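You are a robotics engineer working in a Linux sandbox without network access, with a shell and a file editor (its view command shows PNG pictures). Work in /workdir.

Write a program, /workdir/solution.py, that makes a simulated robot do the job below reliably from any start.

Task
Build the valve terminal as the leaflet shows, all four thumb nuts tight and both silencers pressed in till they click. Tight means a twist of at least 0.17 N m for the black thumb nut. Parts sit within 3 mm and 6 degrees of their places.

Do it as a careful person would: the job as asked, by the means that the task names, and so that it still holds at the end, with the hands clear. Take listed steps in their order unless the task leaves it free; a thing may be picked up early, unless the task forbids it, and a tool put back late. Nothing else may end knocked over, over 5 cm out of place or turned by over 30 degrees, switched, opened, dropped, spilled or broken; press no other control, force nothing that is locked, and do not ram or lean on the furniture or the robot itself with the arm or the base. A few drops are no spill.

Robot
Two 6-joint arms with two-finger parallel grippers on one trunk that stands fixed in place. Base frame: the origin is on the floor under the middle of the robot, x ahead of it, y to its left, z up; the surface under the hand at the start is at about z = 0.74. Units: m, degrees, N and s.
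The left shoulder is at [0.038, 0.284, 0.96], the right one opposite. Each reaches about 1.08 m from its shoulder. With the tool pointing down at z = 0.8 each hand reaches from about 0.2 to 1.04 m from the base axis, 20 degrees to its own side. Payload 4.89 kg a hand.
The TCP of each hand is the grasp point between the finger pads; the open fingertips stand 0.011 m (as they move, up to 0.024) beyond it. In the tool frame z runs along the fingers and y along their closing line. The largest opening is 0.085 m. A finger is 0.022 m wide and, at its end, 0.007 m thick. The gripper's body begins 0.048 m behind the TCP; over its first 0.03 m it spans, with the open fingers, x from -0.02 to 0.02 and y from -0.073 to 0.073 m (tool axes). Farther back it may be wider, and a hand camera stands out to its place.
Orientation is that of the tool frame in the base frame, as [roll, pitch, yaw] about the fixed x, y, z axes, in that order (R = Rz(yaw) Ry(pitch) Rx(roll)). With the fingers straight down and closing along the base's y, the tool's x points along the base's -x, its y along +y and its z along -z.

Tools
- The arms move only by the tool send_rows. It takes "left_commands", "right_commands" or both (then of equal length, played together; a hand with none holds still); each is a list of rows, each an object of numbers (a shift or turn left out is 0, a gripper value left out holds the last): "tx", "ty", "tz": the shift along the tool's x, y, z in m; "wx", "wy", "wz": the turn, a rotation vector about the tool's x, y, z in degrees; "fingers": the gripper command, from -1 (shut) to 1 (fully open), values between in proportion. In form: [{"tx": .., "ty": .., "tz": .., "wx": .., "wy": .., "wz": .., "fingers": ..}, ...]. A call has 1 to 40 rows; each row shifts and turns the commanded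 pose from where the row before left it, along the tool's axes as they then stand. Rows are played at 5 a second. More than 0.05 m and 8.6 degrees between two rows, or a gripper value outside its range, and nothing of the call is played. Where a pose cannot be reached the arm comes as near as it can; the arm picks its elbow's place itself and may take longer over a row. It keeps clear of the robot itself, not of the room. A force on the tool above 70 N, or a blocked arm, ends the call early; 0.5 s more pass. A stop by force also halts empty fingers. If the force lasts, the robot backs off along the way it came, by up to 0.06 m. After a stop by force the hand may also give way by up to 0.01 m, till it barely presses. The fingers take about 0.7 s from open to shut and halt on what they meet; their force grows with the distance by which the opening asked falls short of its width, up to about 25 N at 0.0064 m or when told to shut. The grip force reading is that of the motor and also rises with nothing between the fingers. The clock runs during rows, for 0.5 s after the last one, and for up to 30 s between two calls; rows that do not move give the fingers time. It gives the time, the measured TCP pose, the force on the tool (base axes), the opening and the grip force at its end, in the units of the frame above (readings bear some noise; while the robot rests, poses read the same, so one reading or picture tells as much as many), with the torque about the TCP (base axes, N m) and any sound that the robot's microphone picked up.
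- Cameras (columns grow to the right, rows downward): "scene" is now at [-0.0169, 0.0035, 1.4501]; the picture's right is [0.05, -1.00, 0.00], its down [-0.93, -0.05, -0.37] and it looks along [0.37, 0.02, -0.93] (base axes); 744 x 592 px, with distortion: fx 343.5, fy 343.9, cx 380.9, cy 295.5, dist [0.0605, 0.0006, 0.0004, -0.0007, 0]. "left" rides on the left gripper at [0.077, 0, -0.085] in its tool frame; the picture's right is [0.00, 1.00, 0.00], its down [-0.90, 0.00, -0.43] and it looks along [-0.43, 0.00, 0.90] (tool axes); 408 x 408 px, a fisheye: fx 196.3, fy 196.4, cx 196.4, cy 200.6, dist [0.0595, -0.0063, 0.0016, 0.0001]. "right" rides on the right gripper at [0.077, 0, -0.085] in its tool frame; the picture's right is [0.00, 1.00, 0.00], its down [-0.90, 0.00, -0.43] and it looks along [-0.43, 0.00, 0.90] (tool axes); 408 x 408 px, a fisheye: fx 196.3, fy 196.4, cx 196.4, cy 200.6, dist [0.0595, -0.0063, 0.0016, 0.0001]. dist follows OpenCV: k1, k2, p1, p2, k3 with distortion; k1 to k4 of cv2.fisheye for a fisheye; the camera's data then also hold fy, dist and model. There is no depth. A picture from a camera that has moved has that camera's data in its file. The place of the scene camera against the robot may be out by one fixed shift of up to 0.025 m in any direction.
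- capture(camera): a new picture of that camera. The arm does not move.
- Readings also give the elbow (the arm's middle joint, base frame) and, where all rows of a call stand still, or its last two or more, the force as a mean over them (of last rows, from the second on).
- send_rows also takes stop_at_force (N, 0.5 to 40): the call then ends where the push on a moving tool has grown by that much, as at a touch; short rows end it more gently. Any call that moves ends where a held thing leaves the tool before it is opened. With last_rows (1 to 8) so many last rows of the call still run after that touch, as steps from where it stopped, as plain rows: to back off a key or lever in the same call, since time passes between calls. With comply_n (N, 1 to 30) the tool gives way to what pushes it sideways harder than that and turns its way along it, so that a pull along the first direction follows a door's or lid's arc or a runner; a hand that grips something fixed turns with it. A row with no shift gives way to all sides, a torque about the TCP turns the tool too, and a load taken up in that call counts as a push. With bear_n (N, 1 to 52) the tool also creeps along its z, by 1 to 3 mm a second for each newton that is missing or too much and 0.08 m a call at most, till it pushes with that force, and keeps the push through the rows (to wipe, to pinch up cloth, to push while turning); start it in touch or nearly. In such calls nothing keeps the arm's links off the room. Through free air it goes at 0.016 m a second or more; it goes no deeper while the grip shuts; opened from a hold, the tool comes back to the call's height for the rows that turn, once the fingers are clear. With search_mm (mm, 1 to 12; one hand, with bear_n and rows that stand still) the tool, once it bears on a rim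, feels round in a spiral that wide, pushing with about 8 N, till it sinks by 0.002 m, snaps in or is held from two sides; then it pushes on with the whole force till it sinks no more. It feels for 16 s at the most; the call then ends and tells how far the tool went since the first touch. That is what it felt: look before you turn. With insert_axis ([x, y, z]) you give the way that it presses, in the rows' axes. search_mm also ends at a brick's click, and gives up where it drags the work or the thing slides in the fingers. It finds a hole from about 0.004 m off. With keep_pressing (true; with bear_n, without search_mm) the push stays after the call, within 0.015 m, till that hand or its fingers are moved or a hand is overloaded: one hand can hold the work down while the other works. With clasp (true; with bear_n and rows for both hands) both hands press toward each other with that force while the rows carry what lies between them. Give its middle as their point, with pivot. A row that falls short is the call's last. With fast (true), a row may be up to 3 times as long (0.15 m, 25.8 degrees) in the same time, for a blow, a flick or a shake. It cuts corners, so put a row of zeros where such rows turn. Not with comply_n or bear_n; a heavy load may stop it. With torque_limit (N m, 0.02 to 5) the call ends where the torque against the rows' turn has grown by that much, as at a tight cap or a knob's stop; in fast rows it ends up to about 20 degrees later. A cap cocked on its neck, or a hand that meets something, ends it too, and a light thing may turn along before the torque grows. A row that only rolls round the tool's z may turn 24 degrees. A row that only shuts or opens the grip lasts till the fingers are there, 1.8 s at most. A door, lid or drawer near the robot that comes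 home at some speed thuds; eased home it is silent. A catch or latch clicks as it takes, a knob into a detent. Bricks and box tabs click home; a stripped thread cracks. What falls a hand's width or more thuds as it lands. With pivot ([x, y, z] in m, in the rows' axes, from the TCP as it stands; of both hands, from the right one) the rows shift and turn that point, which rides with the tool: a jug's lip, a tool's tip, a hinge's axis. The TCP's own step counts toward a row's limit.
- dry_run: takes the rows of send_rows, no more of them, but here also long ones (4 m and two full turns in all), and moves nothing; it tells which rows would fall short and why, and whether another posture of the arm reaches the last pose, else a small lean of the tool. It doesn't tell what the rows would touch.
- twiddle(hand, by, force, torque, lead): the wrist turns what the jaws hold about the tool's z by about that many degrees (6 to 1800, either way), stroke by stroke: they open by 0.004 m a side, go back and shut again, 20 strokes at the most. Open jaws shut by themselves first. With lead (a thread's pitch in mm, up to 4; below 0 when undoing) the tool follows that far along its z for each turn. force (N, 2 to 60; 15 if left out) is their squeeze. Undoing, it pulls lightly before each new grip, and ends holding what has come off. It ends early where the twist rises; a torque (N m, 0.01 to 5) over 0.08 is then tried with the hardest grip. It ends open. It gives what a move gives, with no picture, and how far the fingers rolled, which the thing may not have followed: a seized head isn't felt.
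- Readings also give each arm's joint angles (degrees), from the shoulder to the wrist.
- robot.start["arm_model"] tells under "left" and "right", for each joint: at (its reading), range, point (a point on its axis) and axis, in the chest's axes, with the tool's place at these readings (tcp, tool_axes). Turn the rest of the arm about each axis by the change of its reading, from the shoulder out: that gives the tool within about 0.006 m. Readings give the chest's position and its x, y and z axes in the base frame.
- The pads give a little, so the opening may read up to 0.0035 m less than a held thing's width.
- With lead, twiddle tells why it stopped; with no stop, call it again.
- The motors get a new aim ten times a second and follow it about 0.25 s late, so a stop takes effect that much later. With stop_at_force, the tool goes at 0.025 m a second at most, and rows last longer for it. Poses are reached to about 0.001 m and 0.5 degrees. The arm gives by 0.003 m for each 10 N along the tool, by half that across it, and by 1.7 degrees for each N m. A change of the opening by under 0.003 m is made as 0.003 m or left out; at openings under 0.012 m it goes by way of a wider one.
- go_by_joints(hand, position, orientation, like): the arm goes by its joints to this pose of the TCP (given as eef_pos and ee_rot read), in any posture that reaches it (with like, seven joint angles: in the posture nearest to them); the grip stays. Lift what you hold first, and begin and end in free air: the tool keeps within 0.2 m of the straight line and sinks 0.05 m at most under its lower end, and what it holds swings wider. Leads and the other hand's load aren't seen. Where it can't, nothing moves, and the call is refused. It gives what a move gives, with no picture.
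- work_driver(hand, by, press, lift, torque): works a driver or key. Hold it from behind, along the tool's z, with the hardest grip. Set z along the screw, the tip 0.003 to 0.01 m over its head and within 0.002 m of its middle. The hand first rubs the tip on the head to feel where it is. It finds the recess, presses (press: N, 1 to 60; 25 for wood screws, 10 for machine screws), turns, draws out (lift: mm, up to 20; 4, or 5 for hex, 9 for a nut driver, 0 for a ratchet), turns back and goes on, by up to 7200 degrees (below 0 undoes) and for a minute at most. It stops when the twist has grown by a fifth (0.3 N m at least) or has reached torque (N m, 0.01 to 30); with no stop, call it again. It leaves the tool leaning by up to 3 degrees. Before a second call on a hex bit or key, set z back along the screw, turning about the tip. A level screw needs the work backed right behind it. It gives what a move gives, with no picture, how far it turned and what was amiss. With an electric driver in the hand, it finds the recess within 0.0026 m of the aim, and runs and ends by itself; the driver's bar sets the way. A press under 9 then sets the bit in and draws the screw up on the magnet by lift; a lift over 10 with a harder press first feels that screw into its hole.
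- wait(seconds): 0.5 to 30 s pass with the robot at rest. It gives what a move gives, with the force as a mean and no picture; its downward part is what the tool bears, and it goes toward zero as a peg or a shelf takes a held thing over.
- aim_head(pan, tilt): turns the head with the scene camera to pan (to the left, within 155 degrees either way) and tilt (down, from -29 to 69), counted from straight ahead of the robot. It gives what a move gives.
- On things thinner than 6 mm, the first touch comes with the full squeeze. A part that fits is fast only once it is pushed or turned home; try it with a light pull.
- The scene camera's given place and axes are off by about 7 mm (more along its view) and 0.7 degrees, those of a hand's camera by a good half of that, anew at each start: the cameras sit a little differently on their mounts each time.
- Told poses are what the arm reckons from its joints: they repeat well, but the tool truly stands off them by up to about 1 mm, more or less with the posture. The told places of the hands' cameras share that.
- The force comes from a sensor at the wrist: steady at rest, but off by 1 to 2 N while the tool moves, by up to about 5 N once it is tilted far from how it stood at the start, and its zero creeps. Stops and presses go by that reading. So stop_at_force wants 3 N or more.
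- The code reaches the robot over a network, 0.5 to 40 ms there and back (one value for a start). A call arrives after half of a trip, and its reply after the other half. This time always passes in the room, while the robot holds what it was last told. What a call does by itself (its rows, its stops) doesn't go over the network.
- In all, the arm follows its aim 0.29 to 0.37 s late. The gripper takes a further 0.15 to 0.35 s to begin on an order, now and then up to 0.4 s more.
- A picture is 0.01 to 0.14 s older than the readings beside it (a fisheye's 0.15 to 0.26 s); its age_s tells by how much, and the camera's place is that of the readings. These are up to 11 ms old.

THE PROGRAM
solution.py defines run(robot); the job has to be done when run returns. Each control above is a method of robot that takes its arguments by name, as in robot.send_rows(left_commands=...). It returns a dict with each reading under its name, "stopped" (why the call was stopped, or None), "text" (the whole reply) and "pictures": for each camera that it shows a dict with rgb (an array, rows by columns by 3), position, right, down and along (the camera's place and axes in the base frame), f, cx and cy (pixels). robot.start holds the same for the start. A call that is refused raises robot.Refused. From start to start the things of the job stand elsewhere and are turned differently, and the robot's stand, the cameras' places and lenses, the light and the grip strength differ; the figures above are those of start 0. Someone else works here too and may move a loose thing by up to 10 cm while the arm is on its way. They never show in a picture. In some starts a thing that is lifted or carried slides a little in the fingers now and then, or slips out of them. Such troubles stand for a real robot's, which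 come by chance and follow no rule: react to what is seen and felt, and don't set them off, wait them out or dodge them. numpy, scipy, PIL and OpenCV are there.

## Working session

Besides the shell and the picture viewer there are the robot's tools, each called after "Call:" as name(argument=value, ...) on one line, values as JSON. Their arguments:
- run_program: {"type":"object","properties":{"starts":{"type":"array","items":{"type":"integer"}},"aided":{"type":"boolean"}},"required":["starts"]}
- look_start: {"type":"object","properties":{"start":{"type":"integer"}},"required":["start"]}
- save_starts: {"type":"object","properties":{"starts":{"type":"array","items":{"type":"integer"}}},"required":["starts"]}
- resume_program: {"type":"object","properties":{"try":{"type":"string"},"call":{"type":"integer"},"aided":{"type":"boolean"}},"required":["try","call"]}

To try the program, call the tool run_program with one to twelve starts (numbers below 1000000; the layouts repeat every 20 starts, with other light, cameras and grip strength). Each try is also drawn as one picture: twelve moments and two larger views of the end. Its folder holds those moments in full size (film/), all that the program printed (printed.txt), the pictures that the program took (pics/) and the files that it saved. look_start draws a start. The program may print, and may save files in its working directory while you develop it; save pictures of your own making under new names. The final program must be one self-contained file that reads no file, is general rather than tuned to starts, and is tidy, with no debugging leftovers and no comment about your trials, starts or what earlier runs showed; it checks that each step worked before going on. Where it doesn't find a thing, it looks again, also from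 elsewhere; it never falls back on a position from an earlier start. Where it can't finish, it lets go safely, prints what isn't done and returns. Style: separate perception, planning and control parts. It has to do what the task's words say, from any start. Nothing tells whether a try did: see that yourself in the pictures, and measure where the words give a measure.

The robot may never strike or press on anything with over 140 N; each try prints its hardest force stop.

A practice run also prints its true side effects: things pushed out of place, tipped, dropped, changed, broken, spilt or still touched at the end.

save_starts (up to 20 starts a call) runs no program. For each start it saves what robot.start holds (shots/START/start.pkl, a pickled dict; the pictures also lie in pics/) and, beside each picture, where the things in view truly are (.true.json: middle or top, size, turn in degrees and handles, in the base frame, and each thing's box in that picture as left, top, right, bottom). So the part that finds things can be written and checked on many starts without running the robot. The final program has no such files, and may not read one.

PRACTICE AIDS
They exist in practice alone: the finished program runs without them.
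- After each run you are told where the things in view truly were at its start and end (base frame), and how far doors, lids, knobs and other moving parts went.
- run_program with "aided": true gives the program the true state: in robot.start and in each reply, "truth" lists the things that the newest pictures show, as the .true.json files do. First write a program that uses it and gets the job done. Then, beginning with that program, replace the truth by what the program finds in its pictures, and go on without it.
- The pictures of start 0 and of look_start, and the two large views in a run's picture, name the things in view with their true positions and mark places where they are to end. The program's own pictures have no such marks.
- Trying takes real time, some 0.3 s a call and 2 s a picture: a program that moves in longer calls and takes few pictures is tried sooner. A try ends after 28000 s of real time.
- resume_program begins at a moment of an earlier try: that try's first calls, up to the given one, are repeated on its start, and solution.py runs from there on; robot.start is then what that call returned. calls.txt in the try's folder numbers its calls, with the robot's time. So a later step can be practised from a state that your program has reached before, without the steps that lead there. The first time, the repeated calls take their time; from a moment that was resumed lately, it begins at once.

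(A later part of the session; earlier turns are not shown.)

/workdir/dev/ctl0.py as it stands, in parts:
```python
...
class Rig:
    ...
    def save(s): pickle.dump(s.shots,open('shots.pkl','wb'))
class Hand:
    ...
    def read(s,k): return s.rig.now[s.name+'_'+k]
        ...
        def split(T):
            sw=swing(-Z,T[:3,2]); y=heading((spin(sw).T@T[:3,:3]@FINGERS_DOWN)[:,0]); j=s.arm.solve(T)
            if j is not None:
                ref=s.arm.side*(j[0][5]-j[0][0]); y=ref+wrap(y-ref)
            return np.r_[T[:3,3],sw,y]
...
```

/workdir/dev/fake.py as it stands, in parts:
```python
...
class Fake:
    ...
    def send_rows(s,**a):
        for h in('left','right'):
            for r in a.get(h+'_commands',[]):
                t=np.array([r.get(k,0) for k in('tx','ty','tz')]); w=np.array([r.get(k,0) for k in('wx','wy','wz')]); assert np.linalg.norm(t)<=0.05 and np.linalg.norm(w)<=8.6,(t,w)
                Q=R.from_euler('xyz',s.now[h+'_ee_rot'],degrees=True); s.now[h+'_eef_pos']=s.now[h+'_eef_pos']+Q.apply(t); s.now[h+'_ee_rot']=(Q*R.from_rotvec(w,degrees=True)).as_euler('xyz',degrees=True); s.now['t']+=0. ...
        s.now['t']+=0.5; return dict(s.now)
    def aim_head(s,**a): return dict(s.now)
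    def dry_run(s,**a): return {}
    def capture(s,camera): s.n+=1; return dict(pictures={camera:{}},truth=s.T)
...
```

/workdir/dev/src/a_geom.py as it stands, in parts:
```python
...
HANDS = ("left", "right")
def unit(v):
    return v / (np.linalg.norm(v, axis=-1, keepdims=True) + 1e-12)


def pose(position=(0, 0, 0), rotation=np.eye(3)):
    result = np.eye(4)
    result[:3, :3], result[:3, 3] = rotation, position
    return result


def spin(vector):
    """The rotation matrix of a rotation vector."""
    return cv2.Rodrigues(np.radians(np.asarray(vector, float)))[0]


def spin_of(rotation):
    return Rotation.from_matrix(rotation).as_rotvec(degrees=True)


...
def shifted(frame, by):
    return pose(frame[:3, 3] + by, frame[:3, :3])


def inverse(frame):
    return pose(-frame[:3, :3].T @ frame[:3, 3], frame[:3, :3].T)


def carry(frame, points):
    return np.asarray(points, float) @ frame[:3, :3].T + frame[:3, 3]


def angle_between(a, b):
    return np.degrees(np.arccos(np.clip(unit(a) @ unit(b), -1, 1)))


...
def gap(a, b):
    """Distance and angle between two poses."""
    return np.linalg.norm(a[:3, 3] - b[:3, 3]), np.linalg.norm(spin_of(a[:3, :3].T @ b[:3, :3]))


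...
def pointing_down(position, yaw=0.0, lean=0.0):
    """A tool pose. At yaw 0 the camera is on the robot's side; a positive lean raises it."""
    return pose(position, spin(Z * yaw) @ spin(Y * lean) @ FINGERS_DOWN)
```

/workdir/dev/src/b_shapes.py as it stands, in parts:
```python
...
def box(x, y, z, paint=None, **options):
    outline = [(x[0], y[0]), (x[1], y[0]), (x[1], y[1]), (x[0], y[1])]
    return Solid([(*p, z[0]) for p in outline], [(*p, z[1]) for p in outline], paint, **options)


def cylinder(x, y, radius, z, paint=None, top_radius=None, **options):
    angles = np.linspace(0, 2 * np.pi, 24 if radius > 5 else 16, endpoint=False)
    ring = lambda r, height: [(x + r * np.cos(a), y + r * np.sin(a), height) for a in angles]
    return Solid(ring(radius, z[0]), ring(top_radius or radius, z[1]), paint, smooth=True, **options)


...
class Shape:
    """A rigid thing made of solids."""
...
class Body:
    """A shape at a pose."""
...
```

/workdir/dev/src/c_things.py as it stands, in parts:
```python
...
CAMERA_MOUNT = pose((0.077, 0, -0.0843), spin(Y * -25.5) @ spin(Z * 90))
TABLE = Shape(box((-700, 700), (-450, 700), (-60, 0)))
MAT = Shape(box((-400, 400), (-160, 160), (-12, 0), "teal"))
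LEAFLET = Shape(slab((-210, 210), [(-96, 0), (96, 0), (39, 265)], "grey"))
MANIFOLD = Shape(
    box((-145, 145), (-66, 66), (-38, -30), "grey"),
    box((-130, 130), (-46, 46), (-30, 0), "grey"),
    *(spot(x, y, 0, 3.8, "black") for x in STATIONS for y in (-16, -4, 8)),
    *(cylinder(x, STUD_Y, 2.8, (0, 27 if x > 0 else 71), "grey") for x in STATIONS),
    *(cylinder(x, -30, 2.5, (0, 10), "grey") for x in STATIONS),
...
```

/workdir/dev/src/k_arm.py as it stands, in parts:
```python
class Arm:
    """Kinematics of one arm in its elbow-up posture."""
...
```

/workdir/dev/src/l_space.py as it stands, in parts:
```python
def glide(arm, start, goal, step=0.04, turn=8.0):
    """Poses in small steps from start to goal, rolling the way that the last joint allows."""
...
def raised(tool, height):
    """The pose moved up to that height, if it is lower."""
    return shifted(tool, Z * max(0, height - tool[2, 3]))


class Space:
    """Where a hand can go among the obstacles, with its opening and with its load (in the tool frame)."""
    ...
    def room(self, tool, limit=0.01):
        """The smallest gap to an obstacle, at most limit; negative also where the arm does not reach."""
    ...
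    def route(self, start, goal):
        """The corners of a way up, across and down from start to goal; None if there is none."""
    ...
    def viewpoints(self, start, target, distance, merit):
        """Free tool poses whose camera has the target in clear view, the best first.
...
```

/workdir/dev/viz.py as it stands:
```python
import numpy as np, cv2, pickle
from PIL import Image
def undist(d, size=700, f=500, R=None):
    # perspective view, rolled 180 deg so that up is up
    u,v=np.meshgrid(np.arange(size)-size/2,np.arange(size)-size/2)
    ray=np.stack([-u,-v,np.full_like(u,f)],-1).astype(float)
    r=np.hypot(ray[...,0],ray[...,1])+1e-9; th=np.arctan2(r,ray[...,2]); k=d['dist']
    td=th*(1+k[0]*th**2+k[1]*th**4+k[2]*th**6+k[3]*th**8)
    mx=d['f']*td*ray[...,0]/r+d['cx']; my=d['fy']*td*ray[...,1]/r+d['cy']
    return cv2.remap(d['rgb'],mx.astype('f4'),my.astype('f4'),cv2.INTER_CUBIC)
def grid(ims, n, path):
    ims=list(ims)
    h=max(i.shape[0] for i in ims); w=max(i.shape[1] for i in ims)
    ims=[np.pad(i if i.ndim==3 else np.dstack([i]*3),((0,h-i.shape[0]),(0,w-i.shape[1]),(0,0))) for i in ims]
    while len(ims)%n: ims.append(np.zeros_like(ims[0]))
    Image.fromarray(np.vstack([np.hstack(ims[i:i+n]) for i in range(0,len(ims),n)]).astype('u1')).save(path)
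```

```bash
cd /workdir/dev; cat > ex7.py <<'EOF'

import pickle, time
def rows_of(a,poses):
    rows=[]
    for T in poses:
        d=inverse(a)@T; a=T; rows.append(dict(zip(('tx','ty','tz','wx','wy','wz'),map(float,np.r_[d[:3,3],spin_of(d[:3,:3])]))))
    return rows
def run(robot):
    np.set_printoptions(precision=4,suppress=True,linewidth=200)
    now=dict(robot.start); shots=[]; t0=time.time()
    arms={h:Arm(now['arm_model'][h],np.array(now['chest position'])) for h in HANDS}
    tool=lambda h: pose(now[h+'_eef_pos'],Rotation.from_euler('xyz',now[h+'_ee_rot'],degrees=True).as_matrix())
    def path(h,corners,*k):
        a=tool(h); poses=[]
        for c in corners:
            b=poses[-1] if poses else a
            if gap(b,c)[0]>1e-4 or gap(b,c)[1]>0.1: poses+=glide(arms[h],b,c,*k)+[c]
        return rows_of(a,poses+[corners[-1]])
    def vet(h,corners):
        r=robot.dry_run(**{h+'_commands':path(h,corners,0.1,25)[:40]})
        if 'every row' not in r['text']: print('vet',h,np.round(corners[-1][:3,3],2),r['text'][:170].replace('\n',' '))
        return 'every row' in r['text']
    def play(h,corners,fingers=None):
        rows=path(h,corners)
        if fingers is not None: rows[0]['fingers']=2*fingers/0.085-1
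        for i in range(0,len(rows),40):
            r=robot.send_rows(**{h+'_commands':rows[i:i+40]}); now.update(r)
            if r['stopped']: print('STOP',r['stopped'])
        e=gap(tool(h),corners[-1])
        if e[0]>0.0015 or e[1]>1: print('off',h,e,now[h+'_joint angles'],r['text'].split('\n')[-1][:300])
    def snap(cam,tag):
        r=robot.capture(camera=cam); d=dict(r['pictures'][cam]); d.update(tag=tag,cam=cam,truth=r.get('truth'),read={k:v for k,v in now.items() if k not in('pictures','truth','arm_model')})
        shots.append(d); return d
    park={h:pointing_down((0.38,0.36*s,1.42)) for h,s in zip(HANDS,(1,-1))}
    for h in HANDS: play(h,[raised(tool(h),1.15),park[h]])
    now.update(robot.aim_head(pan=0,tilt=55))
    snap('scene','scene'); T=robot.start['truth']; get=lambda n:[t for t in T if t['name']==n]
    frame=lambda t,z: pose((*t['centre'][:2],z),spin(Z*t['yaw']))
    M=frame(get('valve manifold')[0],0.79); B=frame(get('valve terminal board')[0],0.752)
    lf=get('valve terminal leaflet')
    L=frame(lf[0],0.74) if lf else shifted(B,np.array([0.29,0,-0.012]))
    parts=[t for t in T if 'terminal' not in t['name'] and 'manifold' not in t['name'] and any(k in t['name'] for k in('valve','coil','plate','nut','silencer')) and 'mini' not in t['name']]
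    obst=[Body(TABLE,shifted(B,-Z*0.012)),Body(MAT,B),Body(MANIFOLD,M),Body(LEAFLET,L)]+([] if lf else [Body(LEAFLET,shifted(L,Y*d)) for d in (-0.13,0.13)])+[Body(Shape(box(*[(-500*s,500*s) for s in t['size'][:2]],(0,1000*(t['foot_top_z'][1]-0.74)))),frame(t,0.74)) for t in parts]
    obst+=[Body(Shape(cylinder(0,0,85,(0,400))),pose((0.06,y,0.7))) for y in (0.42,-0.42)]
    def visit(h,target,dist,merit,tag,w=0.085):
        sp=Space(arms[h],obst,w)
        for V in itertools.islice(sp.viewpoints(tool(h),target,dist,merit),10):
            r=sp.route(tool(h),V)
            if r and vet(h,r): play(h,r,w); snap(h,tag); return V
        print('no view',h,tag)
    for h,s in zip(HANDS,(1,-1)):
        a=arms[h]; c=carry(M,(-0.026,0,0))
        for yaw in (-100,-10,80):
            visit(h,c,0.17,lambda V,d: d[2]-gap(V,pointing_down((0,0,0),yaw*a.side))[1]/60,'man')
        visit(h,c,0.2,lambda V,d: -angle_between(d,unit(np.array([-0.6,0,1])))/30,'man')
        if h=='left': visit(h,carry(L,(0,-0.03,0.13)),0.3,lambda V,d: -angle_between(d,unit(np.array([-1,0,0.6])))/30,'leaf')
        for u,v in ((0,-0.1),(0.21,-0.1),(0.42,-0.1),(0.42,0.12),(0.21,0.12),(0,0.12))[(h=='right'):6-(h=='right')]:
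            visit(h,carry(B,(-s*u,v,0)),0.27,lambda V,d: -angle_between(d,Z)/30-gap(V,pointing_down((0,0,0)))[1]/100,'sweep')
        for i,t in enumerate(parts):
            p=np.array(t['centre']); r=np.linalg.norm((p-a.base)[:2]); own=p[1]*s>0
            near=np.linalg.norm((p-arms['left' if p[1]>0 else 'right'].base)[:2])<0.3
            if own==near: continue
            seen=[]
            for k in range(2):
                V=visit(h,p,0.17,lambda V,d: (min(50,min(angle_between(d,e) for e in seen))/40 if seen else 0)-abs(angle_between(d,Z)-25)/40,f'look {i}')
                if V is not None: seen.append(unit(carry(V,CAMERA_MOUNT[:3,3])-p))
            sp=Space(a,obst,0.046); yaws=sorted((t['yaw']+90,t['yaw']-90),key=lambda y:gap(tool(h),pointing_down(p,y))[1])
            for V in (pointing_down((*p[:2],t['foot_top_z'][1]+0.05),y) for y in yaws):
                r=sp.room(V,0.03)>0.02 and sp.route(tool(h),V)
                if r and vet(h,r): play(h,r,0.046); snap(h,f'hover {i}'); break
        play(h,Space(a,obst,0.085).route(tool(h),park[h]))
    pickle.dump(dict(shots=shots,parts=parts,truth=T,start={k:v for k,v in robot.start.items() if k!='pictures'}),open('data.pkl','wb')); print('real',time.time()-t0,'cpu',time.process_time(),'t',now['t'])
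EOF
cat src/a_geom.py src/b_shapes.py src/c_things.py src/k_arm.py src/l_space.py ex7.py > ../solution.py
```

```text
(no output)
```

Call:
run_program(starts=[9,6], aided=true)

```text
start 9: the program ran to its end; ended at 200 s after 173 calls; force stops 0; side effects: none; picture: runs/012_start9/film.png
truly, at the start (base frame, m): valve manifold middle [0.49, -0.023, 0.805], turned 178.0 degrees; blue valve middle [0.552, 0.121, 0.774], turned 103.0 degrees; solenoid coil middle [0.498, 0.275, 0.767], turned 61.0 degrees; green valve middle [0.443, 0.164, 0.774], turned 81.0 degrees; solenoid coil middle [0.297, 0.019, 0.767], turned 119.0 degrees; orange valve middle [0.311, 0.373, 0.774], turned 14.0 degrees; solenoid coil middle [0.572, 0.465, 0.754], turned -45.0 degrees; red blanking plate middle [0.605, -0.238, 0.758], turned -66.0 degrees; black thumb nut middle [0.386, 0.112, 0.759], turned 47.0 degrees; black thumb nut middle [0.398, -0.183, 0.759], turned -141.0 degrees; black thumb nut middle [0.392, -0.382, 0.75], turned -1.0 degrees; black thumb nut middle [0.483, -0.354, 0.759], turned 27.0 degrees; white silencer middle [0.281, -0.191, 0.779], turned -149.0 degrees; white silencer middle [0.334, -0.303, 0.779], turned 39.0 degrees; valve terminal leaflet middle [0.789, -0.027, 0.873], turned -86.0 degrees; valve terminal board middle [0.433, 0.03, 0.755], turned -90.0 degrees
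truly, at the end (base frame, m): valve manifold middle [0.49, -0.023, 0.805], turned 178.0 degrees; blue valve middle [0.552, 0.121, 0.774], turned 103.0 degrees; solenoid coil middle [0.498, 0.275, 0.767], turned 61.0 degrees; green valve middle [0.443, 0.164, 0.774], turned 81.0 degrees; solenoid coil middle [0.297, 0.019, 0.767], turned 119.0 degrees; orange valve middle [0.311, 0.373, 0.774], turned 14.0 degrees; solenoid coil middle [0.572, 0.465, 0.754], turned -45.0 degrees; red blanking plate middle [0.605, -0.238, 0.758], turned -66.0 degrees; black thumb nut middle [0.386, 0.112, 0.759], turned 47.0 degrees; black thumb nut middle [0.398, -0.183, 0.759], turned -141.0 degrees; black thumb nut middle [0.392, -0.382, 0.75], turned -1.0 degrees; black thumb nut middle [0.483, -0.354, 0.759], turned 27.0 degrees; white silencer middle [0.281, -0.191, 0.779], turned -149.0 degrees; white silencer middle [0.334, -0.303, 0.779], turned 39.0 degrees
off left (np.float64(0.0015017774467246513), np.float64(0.3000000000000138)) [4.7, 17.0, 0.0, 101.5, 118.5, 90.0, 4.4] head pan, tilt: [-0.1, 55.0]
off left (np.float64(0.0015945851942382183), np.float64(0.2448776644952614)) [-14.4, 29.1, 0.0, 103.6, 132.7, 89.9, 15.4] head pan, tilt: [-0.1, 55.0]
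off left (np.float64(0.0018880546547497942), np.float64(0.24487766449526366)) [29.6, 0.9, 0.0, 142.3, 143.0, 89.9, 149.5] head pan, tilt: [-0.1, 55.0]
off left (np.float64(0.0016624185123258774), np.float64(0.5389046851089452)) [57.0, 34.1, 0.0, 90.5, 124.6, 90.4, -152.6] head pan, tilt: [-0.1, 55.0]
off left (np.float64(0.004598912915026759), np.float64(0.46937593768598396)) [-13.0, -9.1, 0.0, 52.5, 43.1, 90.2, -13.3] head pan, tilt: [-0.1, 55.0]
off right (np.float64(0.001888131886929937), np.float64(0.3162277298936259)) [33.7, 29.2, 0.0, 94.0, 123.2, 90.0, -56.6] head pan, tilt: [-0.1, 55.0]
off right (np.float64(0.0029223918988399394), np.float64(0.22360677504512563)) [56.2, 48.6, 0.0, 65.0, 113.5, 90.1, 56.3] head pan, tilt: [-0.1, 55.0]
off right (np.float64(0.00161319226387729), np.float64(0.2999999999999816)) [-2.6, 15.6, 0.0, 124.3, 139.9, 90.0, 87.7] head pan, tilt: [-0.1, 55.0]
real 138.40700435638428 cpu 10.288632338 t 199.7

start 6: the program ran to its end; ended at 194 s after 174 calls; force stops 0; side effects: none; picture: runs/012_start6/film.png
truly, at the start (base frame, m): valve manifold middle [0.482, 0.031, 0.806], turned -89.0 degrees; blue valve middle [0.632, 0.339, 0.753], turned -158.0 degrees; solenoid coil middle [0.287, 0.301, 0.767], turned 23.0 degrees; green valve middle [0.435, 0.237, 0.774], turned 77.0 degrees; solenoid coil middle [0.364, 0.451, 0.76], turned -33.0 degrees; orange valve middle [0.462, 0.299, 0.774], turned -91.0 degrees; solenoid coil middle [0.295, 0.187, 0.767], turned 153.0 degrees; red blanking plate middle [0.335, 0.027, 0.76], turned 18.0 degrees; black thumb nut middle [0.324, -0.346, 0.759], turned 118.0 degrees; black thumb nut middle [0.558, -0.227, 0.759], turned 123.0 degrees; black thumb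 nut middle [0.493, -0.316, 0.759], turned -175.0 degrees; black thumb nut middle [0.603, -0.1, 0.752], turned -63.0 degrees; white silencer middle [0.329, -0.09, 0.779], turned 27.0 degrees; white silencer middle [0.413, -0.407, 0.749], turned -4.0 degrees; valve terminal leaflet middle [0.772, 0.012, 0.873], turned -86.0 degrees; valve terminal board middle [0.432, 0.031, 0.755], turned -89.0 degrees
truly, at the end (base frame, m): valve manifold middle [0.482, 0.031, 0.806], turned -89.0 degrees; blue valve middle [0.632, 0.339, 0.753], turned -158.0 degrees; solenoid coil middle [0.287, 0.301, 0.767], turned 23.0 degrees; green valve middle [0.435, 0.237, 0.774], turned 77.0 degrees; solenoid coil middle [0.364, 0.451, 0.76], turned -33.0 degrees; orange valve middle [0.462, 0.299, 0.774], turned -91.0 degrees; solenoid coil middle [0.295, 0.187, 0.767], turned 153.0 degrees; red blanking plate middle [0.335, 0.027, 0.76], turned 18.0 degrees; black thumb nut middle [0.324, -0.346, 0.759], turned 118.0 degrees; black thumb nut middle [0.558, -0.227, 0.759], turned 123.0 degrees; black thumb nut middle [0.493, -0.316, 0.759], turned -175.0 degrees; black thumb nut middle [0.603, -0.1, 0.752], turned -63.0 degrees; white silencer middle [0.329, -0.09, 0.779], turned 27.0 degrees; white silencer middle [0.413, -0.407, 0.749], turned -4.0 degrees
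off left (np.float64(0.0019497049269031213), np.float64(0.10000000000000081)) [4.5, 16.3, 0.0, 102.3, 118.5, 90.1, 4.5] head pan, tilt: [-0.1, 55.1]
off left (np.float64(0.0018919917160254759), np.float64(0.2236067750451253)) [-11.2, 32.8, 0.0, 97.4, 130.0, 89.8, -11.2] head pan, tilt: [-0.1, 55.1]
off left (np.float64(0.00280127373278266), np.float64(0.4123105133080266)) [66.1, 67.8, 0.0, 29.4, 97.2, 89.9, 5.8] head pan, tilt: [-0.1, 55.1]
off left (np.float64(0.0019798989873223674), np.float64(0.14142134726243263)) [-13.5, -9.7, 0.0, 53.1, 43.4, 90.1, -13.5] head pan, tilt: [-0.1, 55.1]
off right (np.float64(0.0026348080701470247), np.float64(0.4901825039101924)) [54.7, 39.6, 0.0, 82.8, 121.9, 90.0, 54.4] head pan, tilt: [-0.1, 55.1]
off right (np.float64(0.0024587264536442346), np.float64(0.4901825039101993)) [-4.3, 14.8, 0.0, 124.6, 139.1, 90.3, 55.9] head pan, tilt: [-0.1, 55.1]
off right (np.float64(0.002328089345364555), np.float64(0.49999963445850704)) [-14.1, -10.6, 0.0, 54.2, 44.0, 89.9, -13.8] head pan, tilt: [-0.1, 55.1]
real 136.3089096546173 cpu 10.505682187 t 193.8
```

```bash
cd /workdir/dev; python - <<'EOF'
s=open('ex7.py').read()
s=s.replace("""        if e[0]>0.0015 or e[1]>1: print('off',h,e,now[h+'_joint angles'],r['text'].split('\\n')[-1][:300])""","""        if e[0]>0.001: now.update(robot.wait(seconds=0.5)); e=gap(tool(h),corners[-1])
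        if e[0]>0.002 or e[1]>1: print('off',h,np.round(e,4))""")
open('ex7.py','w').write(s)
EOF
cat src/a_geom.py src/b_shapes.py src/c_things.py src/k_arm.py src/l_space.py ex7.py > ../solution.py
python - <<'EOF'
import pickle,numpy as np
from viz import *
D=pickle.load(open('../runs/012_start6/data.pkl','rb'))
S=D['shots']; print([ (i,s['tag']) for i,s in enumerate(S)])
Image.fromarray(S[0]['rgb']).save('../tmp/a.png')
grid([s['rgb'][::-1,::-1] for s in S[1:13]],4,'../tmp/b.png')
EOF
```

```text
[(0, 'scene'), (1, 'man'), (2, 'man'), (3, 'man'), (4, 'man'), (5, 'leaf'), (6, 'sweep'), (7, 'sweep'), (8, 'sweep'), (9, 'sweep'), (10, 'sweep'), (11, 'sweep'), (12, 'look 0'), (13, 'look 0'), (14, 'hover 0'), (15, 'look 2'), (16, 'look 2'), (17, 'hover 2'), (18, 'look 3'), (19, 'look 3'), (20, 'look 4'), (21, 'look 4'), (22, 'hover 4'), (23, 'look 5'), (24, 'look 5'), (25, 'look 6'), (26, 'look 6'), (27, 'hover 6'), (28, 'look 7'), (29, 'look 7'), (30, 'hover 7'), (31, 'man'), (32, 'man'), (33, 'man'), (34, 'man'), (35, 'sweep'), (36, 'sweep'), (37, 'sweep'), (38, 'sweep'), (39, 'look 1'), (40, 'look 1'), (41, 'hover 1'), (42, 'look 8'), (43, 'look 8'), (44, 'hover 8'), (45, 'look 9'), (46, 'look 9'), (47, 'hover 9'), (48, 'look 10'), (49, 'look 10'), (50, 'hover 10'), (51, 'look 11'), (52, 'look 11'), (53, 'hover 11'), (54, 'look 12'), (55, 'look 12'), (56, 'hover 12')]
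```

Call:
run_program(starts=[0,3,4,10,11,12,14,15,18,19], aided=true)

```text
start 0: the program ran to its end; ended at 185 s after 181 calls; force stops 0; side effects: none; picture: runs/013_start0/film.png
truly, at the start (base frame, m): valve manifold middle [0.374, 0.023, 0.806], turned -37.0 degrees; blue valve middle [0.351, 0.46, 0.753], turned 27.0 degrees; solenoid coil middle [0.294, 0.363, 0.767], turned -72.0 degrees; green valve middle [0.424, 0.233, 0.774], turned -21.0 degrees; solenoid coil middle [0.351, 0.307, 0.767], turned -71.0 degrees; orange valve middle [0.518, 0.449, 0.77], turned -41.0 degrees; solenoid coil middle [0.339, 0.258, 0.767], turned 92.0 degrees; red blanking plate middle [0.391, -0.342, 0.76], turned -95.0 degrees; black thumb nut middle [0.284, -0.185, 0.759], turned -81.0 degrees; black thumb nut middle [0.237, -0.151, 0.759], turned -178.0 degrees; black thumb nut middle [0.244, -0.265, 0.759], turned 146.0 degrees; black thumb nut middle [0.482, -0.229, 0.759], turned -90.0 degrees; white silencer middle [0.552, -0.222, 0.767], turned 72.0 degrees; white silencer middle [0.288, -0.343, 0.779], turned -33.0 degrees; valve terminal leaflet middle [0.738, -0.016, 0.873], turned -90.0 degrees; valve terminal board middle [0.383, 0.03, 0.755], turned -90.0 degrees
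truly, at the end (base frame, m): valve manifold middle [0.374, 0.023, 0.806], turned -37.0 degrees; blue valve middle [0.351, 0.46, 0.753], turned 27.0 degrees; solenoid coil middle [0.294, 0.363, 0.767], turned -72.0 degrees; green valve middle [0.424, 0.233, 0.774], turned -21.0 degrees; solenoid coil middle [0.351, 0.307, 0.767], turned -71.0 degrees; orange valve middle [0.518, 0.449, 0.77], turned -41.0 degrees; solenoid coil middle [0.339, 0.258, 0.767], turned 92.0 degrees; red blanking plate middle [0.463, -0.305, 0.76], turned -88.0 degrees; black thumb nut middle [0.284, -0.185, 0.759], turned -81.0 degrees; black thumb nut middle [0.237, -0.151, 0.759], turned -178.0 degrees; black thumb nut middle [0.244, -0.265, 0.759], turned 146.0 degrees; black thumb nut middle [0.482, -0.229, 0.759], turned -90.0 degrees; white silencer middle [0.552, -0.222, 0.767], turned 72.0 degrees; white silencer middle [0.288, -0.343, 0.779], turned -33.0 degrees
off left [0.002  0.6195]
off right [0.0034 0.3316]
vet right [0.22 0.29 0.84] right hand would fall short: row 2, 3, 4 (row 2: the arm would meet the other arm; short by 0.032 m and 0.0 degrees; no clear posture reaches the last pose from here; it 
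vet right [0.22 0.29 0.84] right hand would fall short: row 2, 3, 4 (row 2: the arm would meet the other arm; short by 0.019 m and 0.0 degrees; no clear posture reaches the last pose from here; it 
off right [0.0034 0.1733]
off right [0.0021 0.1414]
real 148.70603919029236 cpu 10.84629362 t 184.9

start 3: the program ran to its end; ended at 192 s after 188 calls; force stops 0; side effects: none; picture: runs/013_start3/film.png
truly, at the start (base frame, m): valve manifold middle [0.583, 0.08, 0.806], turned -90.0 degrees; blue valve middle [0.634, 0.297, 0.774], turned 95.0 degrees; solenoid coil middle [0.592, 0.347, 0.767], turned 80.0 degrees; green valve middle [0.409, 0.226, 0.774], turned -141.0 degrees; solenoid coil middle [0.487, 0.235, 0.767], turned -177.0 degrees; orange valve middle [0.461, 0.31, 0.774], turned -100.0 degrees; solenoid coil middle [0.435, 0.117, 0.767], turned 107.0 degrees; red blanking plate middle [0.393, -0.116, 0.76], turned -26.0 degrees; black thumb nut middle [0.451, -0.33, 0.752], turned 111.0 degrees; black thumb nut middle [0.632, -0.279, 0.759], turned 34.0 degrees; black thumb nut middle [0.544, -0.132, 0.759], turned 15.0 degrees; black thumb nut middle [0.487, 0.019, 0.759], turned 36.0 degrees; white silencer middle [0.688, -0.165, 0.779], turned -88.0 degrees; white silencer middle [0.406, -0.015, 0.779], turned 77.0 degrees; valve terminal board middle [0.533, 0.08, 0.755], turned -90.0 degrees; valve terminal leaflet middle [0.864, 0.011, 0.873], turned -83.0 degrees
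truly, at the end (base frame, m): valve manifold middle [0.583, 0.08, 0.806], turned -90.0 degrees; blue valve middle [0.634, 0.297, 0.774], turned 95.0 degrees; solenoid coil middle [0.592, 0.347, 0.767], turned 80.0 degrees; green valve middle [0.409, 0.226, 0.774], turned -141.0 degrees; solenoid coil middle [0.487, 0.235, 0.767], turned -177.0 degrees; orange valve middle [0.461, 0.31, 0.774], turned -100.0 degrees; solenoid coil middle [0.435, 0.117, 0.767], turned 107.0 degrees; red blanking plate middle [0.393, -0.116, 0.76], turned -26.0 degrees; black thumb nut middle [0.451, -0.33, 0.752], turned 111.0 degrees; black thumb nut middle [0.632, -0.279, 0.759], turned 34.0 degrees; black thumb nut middle [0.544, -0.132, 0.759], turned 15.0 degrees; black thumb nut middle [0.487, 0.019, 0.759], turned 36.0 degrees; white silencer middle [0.688, -0.165, 0.779], turned -88.0 degrees; white silencer middle [0.406, -0.015, 0.779], turned 77.0 degrees
real 148.7653043270111 cpu 10.963445012 t 191.8

start 4: the program ran to its end; ended at 210 s after 201 calls; force stops 0; side effects: none; picture: runs/013_start4/film.png
truly, at the start (base frame, m): valve manifold middle [0.583, 0.08, 0.806], turned -90.0 degrees; blue valve middle [0.473, 0.285, 0.774], turned 71.0 degrees; solenoid coil middle [0.482, 0.503, 0.754], turned -38.0 degrees; green valve middle [0.465, 0.069, 0.774], turned 178.0 degrees; solenoid coil middle [0.723, 0.241, 0.754], turned -87.0 degrees; orange valve middle [0.661, 0.465, 0.774], turned -69.0 degrees; solenoid coil middle [0.397, 0.208, 0.767], turned -163.0 degrees; red blanking plate middle [0.522, -0.253, 0.76], turned 3.0 degrees; black thumb nut middle [0.703, 0.064, 0.75], turned -65.0 degrees; black thumb nut middle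 [0.447, -0.232, 0.759], turned -123.0 degrees; black thumb nut middle [0.394, 0.031, 0.759], turned 122.0 degrees; black thumb nut middle [0.445, 0.143, 0.759], turned 93.0 degrees; white silencer middle [0.415, -0.184, 0.779], turned -141.0 degrees; white silencer middle [0.397, -0.135, 0.779], turned -161.0 degrees; valve terminal leaflet middle [0.88, 0.18, 0.873], turned -93.0 degrees; valve terminal board middle [0.533, 0.08, 0.755], turned -90.0 degrees
truly, at the end (base frame, m): valve manifold middle [0.583, 0.08, 0.806], turned -90.0 degrees; blue valve middle [0.473, 0.285, 0.774], turned 71.0 degrees; solenoid coil middle [0.482, 0.503, 0.754], turned -38.0 degrees; green valve middle [0.465, 0.069, 0.774], turned 178.0 degrees; solenoid coil middle [0.723, 0.241, 0.754], turned -87.0 degrees; orange valve middle [0.661, 0.465, 0.774], turned -69.0 degrees; solenoid coil middle [0.397, 0.208, 0.767], turned -163.0 degrees; red blanking plate middle [0.522, -0.253, 0.76], turned 3.0 degrees; black thumb nut middle [0.703, 0.064, 0.75], turned -65.0 degrees; black thumb nut middle [0.447, -0.232, 0.759], turned -123.0 degrees; black thumb nut middle [0.394, 0.031, 0.759], turned 122.0 degrees; black thumb nut middle [0.445, 0.143, 0.759], turned 93.0 degrees; white silencer middle [0.415, -0.184, 0.779], turned -141.0 degrees; white silencer middle [0.397, -0.135, 0.779], turned -161.0 degrees
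off left [0.0031 0.3606]
off right [0.0024 0.1414]
real 166.98833870887756 cpu 11.592539907 t 210.3

start 10: the program ran to its end; ended at 212 s after 192 calls; force stops 0; side effects: none; picture: runs/013_start10/film.png
truly, at the start (base frame, m): valve manifold middle [0.736, -0.053, 0.806], turned -89.0 degrees; blue valve middle [0.601, 0.074, 0.774], turned -129.0 degrees; solenoid coil middle [0.658, 0.313, 0.767], turned 68.0 degrees; green valve middle [0.752, 0.157, 0.774], turned -93.0 degrees; solenoid coil middle [0.827, 0.114, 0.767], turned 3.0 degrees; orange valve middle [0.759, 0.311, 0.774], turned -148.0 degrees; solenoid coil middle [0.572, 0.339, 0.767], turned -167.0 degrees; red blanking plate middle [0.828, -0.443, 0.76], turned 102.0 degrees; black thumb nut middle [0.535, -0.252, 0.759], turned 136.0 degrees; black thumb nut middle [0.842, -0.357, 0.759], turned -16.0 degrees; black thumb nut middle [0.556, -0.161, 0.759], turned 153.0 degrees; black thumb nut middle [0.785, -0.316, 0.759], turned 68.0 degrees; white silencer middle [0.613, -0.068, 0.779], turned -153.0 degrees; white silencer middle [0.855, -0.183, 0.767], turned 37.0 degrees; valve terminal board middle [0.686, -0.054, 0.755], turned -89.0 degrees
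truly, at the end (base frame, m): valve manifold middle [0.736, -0.053, 0.806], turned -89.0 degrees; blue valve middle [0.579, 0.02, 0.774], turned -125.0 degrees; solenoid coil middle [0.658, 0.313, 0.767], turned 68.0 degrees; green valve middle [0.752, 0.157, 0.774], turned -93.0 degrees; solenoid coil middle [0.827, 0.114, 0.767], turned 3.0 degrees; orange valve middle [0.759, 0.311, 0.774], turned -148.0 degrees; solenoid coil middle [0.572, 0.339, 0.767], turned -167.0 degrees; red blanking plate middle [0.828, -0.443, 0.76], turned 102.0 degrees; black thumb nut middle [0.535, -0.252, 0.759], turned 136.0 degrees; black thumb nut middle [0.842, -0.357, 0.759], turned -16.0 degrees; black thumb nut middle [0.556, -0.161, 0.759], turned 153.0 degrees; black thumb nut middle [0.785, -0.316, 0.759], turned 68.0 degrees; white silencer middle [0.613, -0.068, 0.779], turned -153.0 degrees; white silencer middle [0.855, -0.183, 0.767], turned 37.0 degrees
off right [0.0022 0.3606]
off right [0.003 0.374]
real 158.13189578056335 cpu 11.730547427 t 212.3

start 11: the program ran to its end; ended at 228 s after 200 calls; force stops 0; side effects: none; picture: runs/013_start11/film.png
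truly, at the start (base frame, m): valve manifold middle [0.662, 0.079, 0.806], turned 84.0 degrees; blue valve middle [0.58, 0.333, 0.774], turned -22.0 degrees; solenoid coil middle [0.553, 0.141, 0.767], turned -174.0 degrees; green valve middle [0.466, 0.278, 0.774], turned 74.0 degrees; solenoid coil middle [0.642, 0.501, 0.767], turned 71.0 degrees; orange valve middle [0.723, 0.435, 0.774], turned 86.0 degrees; solenoid coil middle [0.467, 0.129, 0.767], turned 3.0 degrees; red blanking plate middle [0.559, -0.267, 0.76], turned -36.0 degrees; black thumb nut middle [0.704, -0.131, 0.759], turned -25.0 degrees; black thumb nut middle [0.756, -0.254, 0.752], turned -90.0 degrees; black thumb nut middle [0.728, -0.195, 0.759], turned -66.0 degrees; black thumb nut middle [0.442, -0.226, 0.759], turned 163.0 degrees; white silencer middle [0.459, -0.115, 0.779], turned -28.0 degrees; white silencer middle [0.583, -0.131, 0.779], turned -112.0 degrees; valve terminal board middle [0.586, 0.105, 0.755], turned -90.0 degrees
truly, at the end (base frame, m): valve manifold middle [0.662, 0.079, 0.806], turned 84.0 degrees; blue valve middle [0.58, 0.333, 0.774], turned -22.0 degrees; solenoid coil middle [0.553, 0.141, 0.767], turned -174.0 degrees; green valve middle [0.466, 0.278, 0.774], turned 74.0 degrees; solenoid coil middle [0.642, 0.501, 0.767], turned 71.0 degrees; orange valve middle [0.723, 0.435, 0.774], turned 86.0 degrees; solenoid coil middle [0.467, 0.129, 0.767], turned 3.0 degrees; red blanking plate middle [0.559, -0.267, 0.76], turned -36.0 degrees; black thumb nut middle [0.704, -0.131, 0.759], turned -25.0 degrees; black thumb nut middle [0.756, -0.254, 0.752], turned -90.0 degrees; black thumb nut middle [0.728, -0.195, 0.759], turned -66.0 degrees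; black thumb nut middle [0.442, -0.226, 0.759], turned 163.0 degrees; white silencer middle [0.459, -0.115, 0.779], turned -28.0 degrees; white silencer middle [0.583, -0.131, 0.779], turned -112.0 degrees
off left [0.002  0.4584]
off left [0.0034 0.4123]
off right [0.0021 0.5101]
off right [0.002  0.3317]
real 171.59580612182617 cpu 11.845431896 t 227.5

start 12: the program ran to its end; ended at 167 s after 257 calls; force stops 0; side effects: none; picture: runs/013_start12/film.png
truly, at the start (base frame, m): valve manifold middle [0.429, -0.015, 0.806], turned -90.0 degrees; blue valve middle [0.253, 0.058, 0.774], turned -86.0 degrees; solenoid coil middle [0.412, 0.371, 0.767], turned 49.0 degrees; green valve middle [0.558, 0.11, 0.77], turned -33.0 degrees; solenoid coil middle [0.526, 0.368, 0.767], turned 165.0 degrees; orange valve middle [0.327, 0.253, 0.774], turned -106.0 degrees; solenoid coil middle [0.575, 0.206, 0.754], turned -104.0 degrees; red blanking plate middle [0.398, -0.239, 0.76], turned 23.0 degrees; black thumb nut middle [0.319, -0.116, 0.759], turned 151.0 degrees; black thumb nut middle [0.29, -0.05, 0.759], turned -53.0 degrees; black thumb nut middle [0.259, -0.387, 0.759], turned 98.0 degrees; black thumb nut middle [0.24, -0.17, 0.759], turned -63.0 degrees; white silencer middle [0.584, -0.041, 0.749], turned 99.0 degrees; white silencer middle [0.524, -0.323, 0.779], turned 134.0 degrees; valve terminal leaflet middle [0.728, -0.08, 0.873], turned -87.0 degrees; valve terminal board middle [0.379, -0.015, 0.755], turned -90.0 degrees
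truly, at the end (base frame, m): valve manifold middle [0.429, -0.015, 0.806], turned -90.0 degrees; blue valve middle [0.253, 0.058, 0.774], turned -86.0 degrees; solenoid coil middle [0.412, 0.371, 0.767], turned 49.0 degrees; green valve middle [0.558, 0.11, 0.77], turned -33.0 degrees; solenoid coil middle [0.526, 0.368, 0.767], turned 165.0 degrees; orange valve middle [0.351, 0.179, 0.774], turned -111.0 degrees; solenoid coil middle [0.575, 0.206, 0.754], turned -104.0 degrees; red blanking plate middle [0.398, -0.239, 0.76], turned 23.0 degrees; black thumb nut middle [0.319, -0.116, 0.759], turned 151.0 degrees; black thumb nut middle [0.29, -0.05, 0.759], turned -53.0 degrees; black thumb nut middle [0.259, -0.387, 0.759], turned 98.0 degrees; black thumb nut middle [0.24, -0.17, 0.759], turned -63.0 degrees; white silencer middle [0.584, -0.041, 0.749], turned 99.0 degrees; white silencer middle [0.524, -0.323, 0.779], turned 134.0 degrees; valve terminal board middle [0.379, -0.015, 0.755], turned -90.0 degrees
] right hand would fall short: row 2, 3, 4, 5 (row 2: the arm would meet the other arm; short by 0.014 m and 5.0 degrees; no clear posture reaches the last pose from here; 
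vet right [ 0.32 -0.1   0.81] right hand would fall short: row 4, 5, 6, 7, 8, 9 (row 4: the arm would meet the other arm; short by 0.049 m and 13.0 degrees; no clear posture reaches the last pose from
no view right look 10
vet right [ 0.34 -0.19  0.83] right hand would fall short: row 1, 2, 3, 4 (row 1: the arm would meet the other arm; short by 0.03 m and 0.0 degrees; no clear posture reaches the last pose from here)
vet right [ 0.34 -0.14  0.83] right hand would fall short: row 3, 4, 5, 6, 7, 8 (row 3: the arm would meet the other arm; short by 0.048 m and 7.0 degrees; no clear posture reaches the last pose from 
vet right [ 0.31 -0.1   0.83] right hand would fall short: row 4, 5, 6, 7, 8, 9 (row 4: the arm would meet the other arm; short by 0.078 m and 19.0 degrees; no clear posture reaches the last pose from
vet right [ 0.34 -0.2   0.83] right hand would fall short: row 2, 3, 4, 5, 6 (row 2: the arm would meet the other arm; short by 0.028 m and 15.0 degrees; no clear posture reaches the last pose from he
vet right [ 0.26 -0.07  0.83] right hand would fall short: row 4, 5, 6, 7, 8, 9, 10 (row 4: the arm would meet the other arm; short by 0.061 m and 18.0 degrees; no clear posture reaches the last pose 
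vet right [ 0.34 -0.15  0.83] right hand would fall short: row 4, 5, 6, 7, 8, 9, 10, 11 (row 4: the arm would meet the other arm; short by 0.027 m and 17.0 degrees; no clear posture reaches the last p
vet right [ 0.21 -0.07  0.83] right hand would fall short: row 4, 5, 6, 7, 8, 9, 10, 11 (row 4: the arm would meet the other arm; short by 0.04 m and 14.0 degrees; no clear posture reaches the last po
vet right [ 0.33 -0.18  0.84] right hand would fall short: row 1, 2, 3, 4 (row 1: the arm would meet the other arm; short by 0.059 m and 4.0 degrees; no clear posture reaches the last pose from here)
vet right [ 0.32 -0.24  0.81] right hand would fall short: row 2, 3, 4, 5 (row 2: the arm would meet the other arm; short by 0.014 m and 5.0 degrees; no clear posture reaches the last pose from here; 
vet right [ 0.32 -0.1   0.81] right hand would fall short: row 4, 5, 6, 7, 8, 9 (row 4: the arm would meet the other arm; short by 0.049 m and 13.0 degrees; no clear posture reaches the last pose from
no view right look 10
off right [0.0158 1.01  ]
real 163.47769927978516 cpu 16.899559031 t 167.3

start 14: the program ran to its end; ended at 198 s after 190 calls; force stops 0; side effects: none; picture: runs/013_start14/film.png
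truly, at the start (base frame, m): valve manifold middle [0.475, -0.092, 0.806], turned 176.0 degrees; blue valve middle [0.581, 0.41, 0.753], turned -86.0 degrees; solenoid coil middle [0.316, 0.203, 0.767], turned 36.0 degrees; green valve middle [0.553, 0.139, 0.774], turned 91.0 degrees; solenoid coil middle [0.345, 0.069, 0.767], turned -24.0 degrees; orange valve middle [0.565, 0.082, 0.774], turned 70.0 degrees; solenoid coil middle [0.374, 0.136, 0.767], turned 54.0 degrees; red blanking plate middle [0.445, 0.038, 0.76], turned 77.0 degrees; black thumb nut middle [0.511, -0.427, 0.759], turned 133.0 degrees; black thumb nut middle [0.327, -0.328, 0.759], turned 109.0 degrees; black thumb nut middle [0.566, -0.269, 0.759], turned 111.0 degrees; black thumb nut middle [0.523, -0.332, 0.759], turned 174.0 degrees; white silencer middle [0.503, -0.231, 0.779], turned 70.0 degrees; white silencer middle [0.581, -0.422, 0.779], turned 161.0 degrees; valve terminal leaflet middle [0.785, -0.014, 0.873], turned -91.0 degrees; valve terminal board middle [0.46, -0.034, 0.755], turned -90.0 degrees
truly, at the end (base frame, m): valve manifold middle [0.475, -0.092, 0.806], turned 176.0 degrees; blue valve middle [0.581, 0.41, 0.753], turned -86.0 degrees; solenoid coil middle [0.316, 0.203, 0.767], turned 36.0 degrees; green valve middle [0.553, 0.139, 0.774], turned 91.0 degrees; solenoid coil middle [0.345, 0.069, 0.767], turned -24.0 degrees; orange valve middle [0.565, 0.082, 0.774], turned 70.0 degrees; solenoid coil middle [0.374, 0.136, 0.767], turned 54.0 degrees; red blanking plate middle [0.445, 0.038, 0.76], turned 77.0 degrees; black thumb nut middle [0.511, -0.427, 0.759], turned 133.0 degrees; black thumb nut middle [0.327, -0.328, 0.759], turned 109.0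 degrees; black thumb nut middle [0.566, -0.269, 0.759], turned 111.0 degrees; black thumb nut middle [0.523, -0.332, 0.759], turned 174.0 degrees; white silencer middle [0.503, -0.231, 0.779], turned 70.0 degrees; white silencer middle [0.581, -0.422, 0.779], turned 161.0 degrees
off left [0.0022 0.2236]
off right [0.0022 0.3162]
off right [0.0021 0.3001]
real 157.52195954322815 cpu 11.598385078 t 198.0

start 15: the program ran to its end; ended at 204 s after 184 calls; force stops 0; side effects: none; picture: runs/013_start15/film.png
truly, at the start (base frame, m): valve manifold middle [0.433, 0.03, 0.806], turned -90.0 degrees; blue valve middle [0.54, 0.414, 0.774], turned -72.0 degrees; solenoid coil middle [0.323, 0.103, 0.767], turned 45.0 degrees; green valve middle [0.444, 0.217, 0.774], turned 84.0 degrees; solenoid coil middle [0.345, 0.244, 0.767], turned 100.0 degrees; orange valve middle [0.392, 0.467, 0.759], turned -157.0 degrees; solenoid coil middle [0.564, 0.224, 0.76], turned -79.0 degrees; red blanking plate middle [0.424, -0.214, 0.76], turned 33.0 degrees; black thumb nut middle [0.491, -0.321, 0.759], turned -166.0 degrees; black thumb nut middle [0.354, -0.179, 0.759], turned 107.0 degrees; black thumb nut middle [0.434, -0.382, 0.75], turned -71.0 degrees; black thumb nut middle [0.529, -0.172, 0.759], turned 22.0 degrees; white silencer middle [0.337, -0.038, 0.779], turned -105.0 degrees; white silencer middle [0.257, -0.337, 0.779], turned -78.0 degrees; valve terminal board middle [0.383, 0.03, 0.755], turned -90.0 degrees; valve terminal leaflet middle [0.73, 0.08, 0.873], turned -91.0 degrees
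truly, at the end (base frame, m): valve manifold middle [0.433, 0.03, 0.806], turned -90.0 degrees; blue valve middle [0.54, 0.414, 0.774], turned -72.0 degrees; solenoid coil middle [0.323, 0.103, 0.767], turned 45.0 degrees; green valve middle [0.444, 0.217, 0.774], turned 84.0 degrees; solenoid coil middle [0.345, 0.244, 0.767], turned 100.0 degrees; orange valve middle [0.392, 0.467, 0.759], turned -157.0 degrees; solenoid coil middle [0.564, 0.224, 0.76], turned -79.0 degrees; red blanking plate middle [0.424, -0.214, 0.76], turned 33.0 degrees; black thumb nut middle [0.491, -0.321, 0.759], turned -166.0 degrees; black thumb nut middle [0.354, -0.179, 0.759], turned 107.0 degrees; black thumb nut middle [0.434, -0.382, 0.75], turned -71.0 degrees; black thumb nut middle [0.529, -0.172, 0.759], turned 22.0 degrees; white silencer middle [0.337, -0.038, 0.779], turned -105.0 degrees; white silencer middle [0.257, -0.337, 0.779], turned -78.0 degrees
off left [0.0051 0.2236]
off right [0.0022 0.3316]
real 156.45685935020447 cpu 11.450577718 t 203.9

start 18: the program ran to its end; ended at 210 s after 196 calls; force stops 0; side effects: none; picture: runs/013_start18/film.png
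truly, at the start (base frame, m): valve manifold middle [0.445, -0.017, 0.806], turned 105.0 degrees; blue valve middle [0.503, 0.255, 0.774], turned -85.0 degrees; solenoid coil middle [0.3, 0.113, 0.767], turned -116.0 degrees; green valve middle [0.545, 0.183, 0.774], turned 113.0 degrees; solenoid coil middle [0.313, 0.273, 0.767], turned -178.0 degrees; orange valve middle [0.367, 0.402, 0.77], turned -9.0 degrees; solenoid coil middle [0.389, 0.201, 0.767], turned 87.0 degrees; red blanking plate middle [0.534, -0.417, 0.76], turned 1.0 degrees; black thumb nut middle [0.603, -0.098, 0.752], turned -122.0 degrees; black thumb nut middle [0.477, -0.356, 0.759], turned 63.0 degrees; black thumb nut middle [0.576, -0.41, 0.759], turned -9.0 degrees; black thumb nut middle [0.496, -0.302, 0.759], turned -7.0 degrees; white silencer middle [0.625, -0.019, 0.749], turned -95.0 degrees; white silencer middle [0.36, -0.404, 0.779], turned 101.0 degrees; valve terminal leaflet middle [0.752, 0.007, 0.873], turned -93.0 degrees; valve terminal board middle [0.433, -0.02, 0.755], turned -90.0 degrees
truly, at the end (base frame, m): valve manifold middle [0.445, -0.017, 0.806], turned 105.0 degrees; blue valve middle [0.503, 0.255, 0.774], turned -85.0 degrees; solenoid coil middle [0.3, 0.113, 0.767], turned -116.0 degrees; green valve middle [0.545, 0.183, 0.774], turned 113.0 degrees; solenoid coil middle [0.313, 0.273, 0.767], turned -178.0 degrees; orange valve middle [0.367, 0.402, 0.77], turned -9.0 degrees; solenoid coil middle [0.389, 0.201, 0.767], turned 87.0 degrees; red blanking plate middle [0.534, -0.417, 0.76], turned 1.0 degrees; black thumb nut middle [0.603, -0.098, 0.752], turned -122.0 degrees; black thumb nut middle [0.477, -0.356, 0.759], turned 63.0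 degrees; black thumb nut middle [0.576, -0.41, 0.759], turned -9.0 degrees; black thumb nut middle [0.496, -0.302, 0.759], turned -7.0 degrees; white silencer middle [0.625, -0.019, 0.749], turned -95.0 degrees; white silencer middle [0.36, -0.404, 0.779], turned 101.0 degrees
off left [0.0021 0.374 ]
off left [0.002  0.4123]
off right [0.0026 0.5101]
off right [0.0035 0.5097]
real 159.7912802696228 cpu 11.699698947 t 210.5

start 19: the program ran to its end; ended at 203 s after 194 calls; force stops 0; side effects: none; picture: runs/013_start19/film.png
truly, at the start (base frame, m): valve manifold middle [0.794, -0.023, 0.806], turned -90.0 degrees; blue valve middle [0.893, 0.177, 0.774], turned 49.0 degrees; solenoid coil middle [0.662, 0.04, 0.767], turned 29.0 degrees; green valve middle [0.785, 0.163, 0.774], turned 79.0 degrees; solenoid coil middle [0.616, 0.365, 0.767], turned -59.0 degrees; orange valve middle [0.674, 0.3, 0.774], turned -92.0 degrees; solenoid coil middle [0.723, 0.368, 0.767], turned -156.0 degrees; red blanking plate middle [0.821, -0.282, 0.76], turned 16.0 degrees; black thumb nut middle [0.9, -0.296, 0.759], turned -142.0 degrees; black thumb nut middle [0.601, -0.33, 0.759], turned -82.0 degrees; black thumb nut middle [0.761, -0.394, 0.759], turned 8.0 degrees; black thumb nut middle [0.668, -0.337, 0.759], turned -113.0 degrees; white silencer middle [0.597, -0.17, 0.779], turned -108.0 degrees; white silencer middle [0.754, -0.295, 0.779], turned -166.0 degrees; valve terminal board middle [0.744, -0.023, 0.755], turned -90.0 degrees
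truly, at the end (base frame, m): valve manifold middle [0.794, -0.023, 0.806], turned -90.0 degrees; blue valve middle [0.893, 0.177, 0.774], turned 49.0 degrees; solenoid coil middle [0.662, 0.04, 0.767], turned 29.0 degrees; green valve middle [0.785, 0.163, 0.774], turned 79.0 degrees; solenoid coil middle [0.616, 0.365, 0.767], turned -59.0 degrees; orange valve middle [0.674, 0.3, 0.774], turned -92.0 degrees; solenoid coil middle [0.723, 0.368, 0.767], turned -156.0 degrees; red blanking plate middle [0.821, -0.282, 0.76], turned 16.0 degrees; black thumb nut middle [0.9, -0.296, 0.759], turned -142.0 degrees; black thumb nut middle [0.601, -0.33, 0.759], turned -82.0 degrees; black thumb nut middle [0.761, -0.394, 0.759], turned 8.0 degrees; black thumb nut middle [0.668, -0.337, 0.759], turned -113.0 degrees; white silencer middle [0.597, -0.17, 0.779], turned -108.0 degrees; white silencer middle [0.754, -0.295, 0.779], turned -166.0 degrees
off left [0.0023 0.3162]
off left [0.0021 0.4472]
real 158.96731686592102 cpu 11.949622199 t 203.4
```

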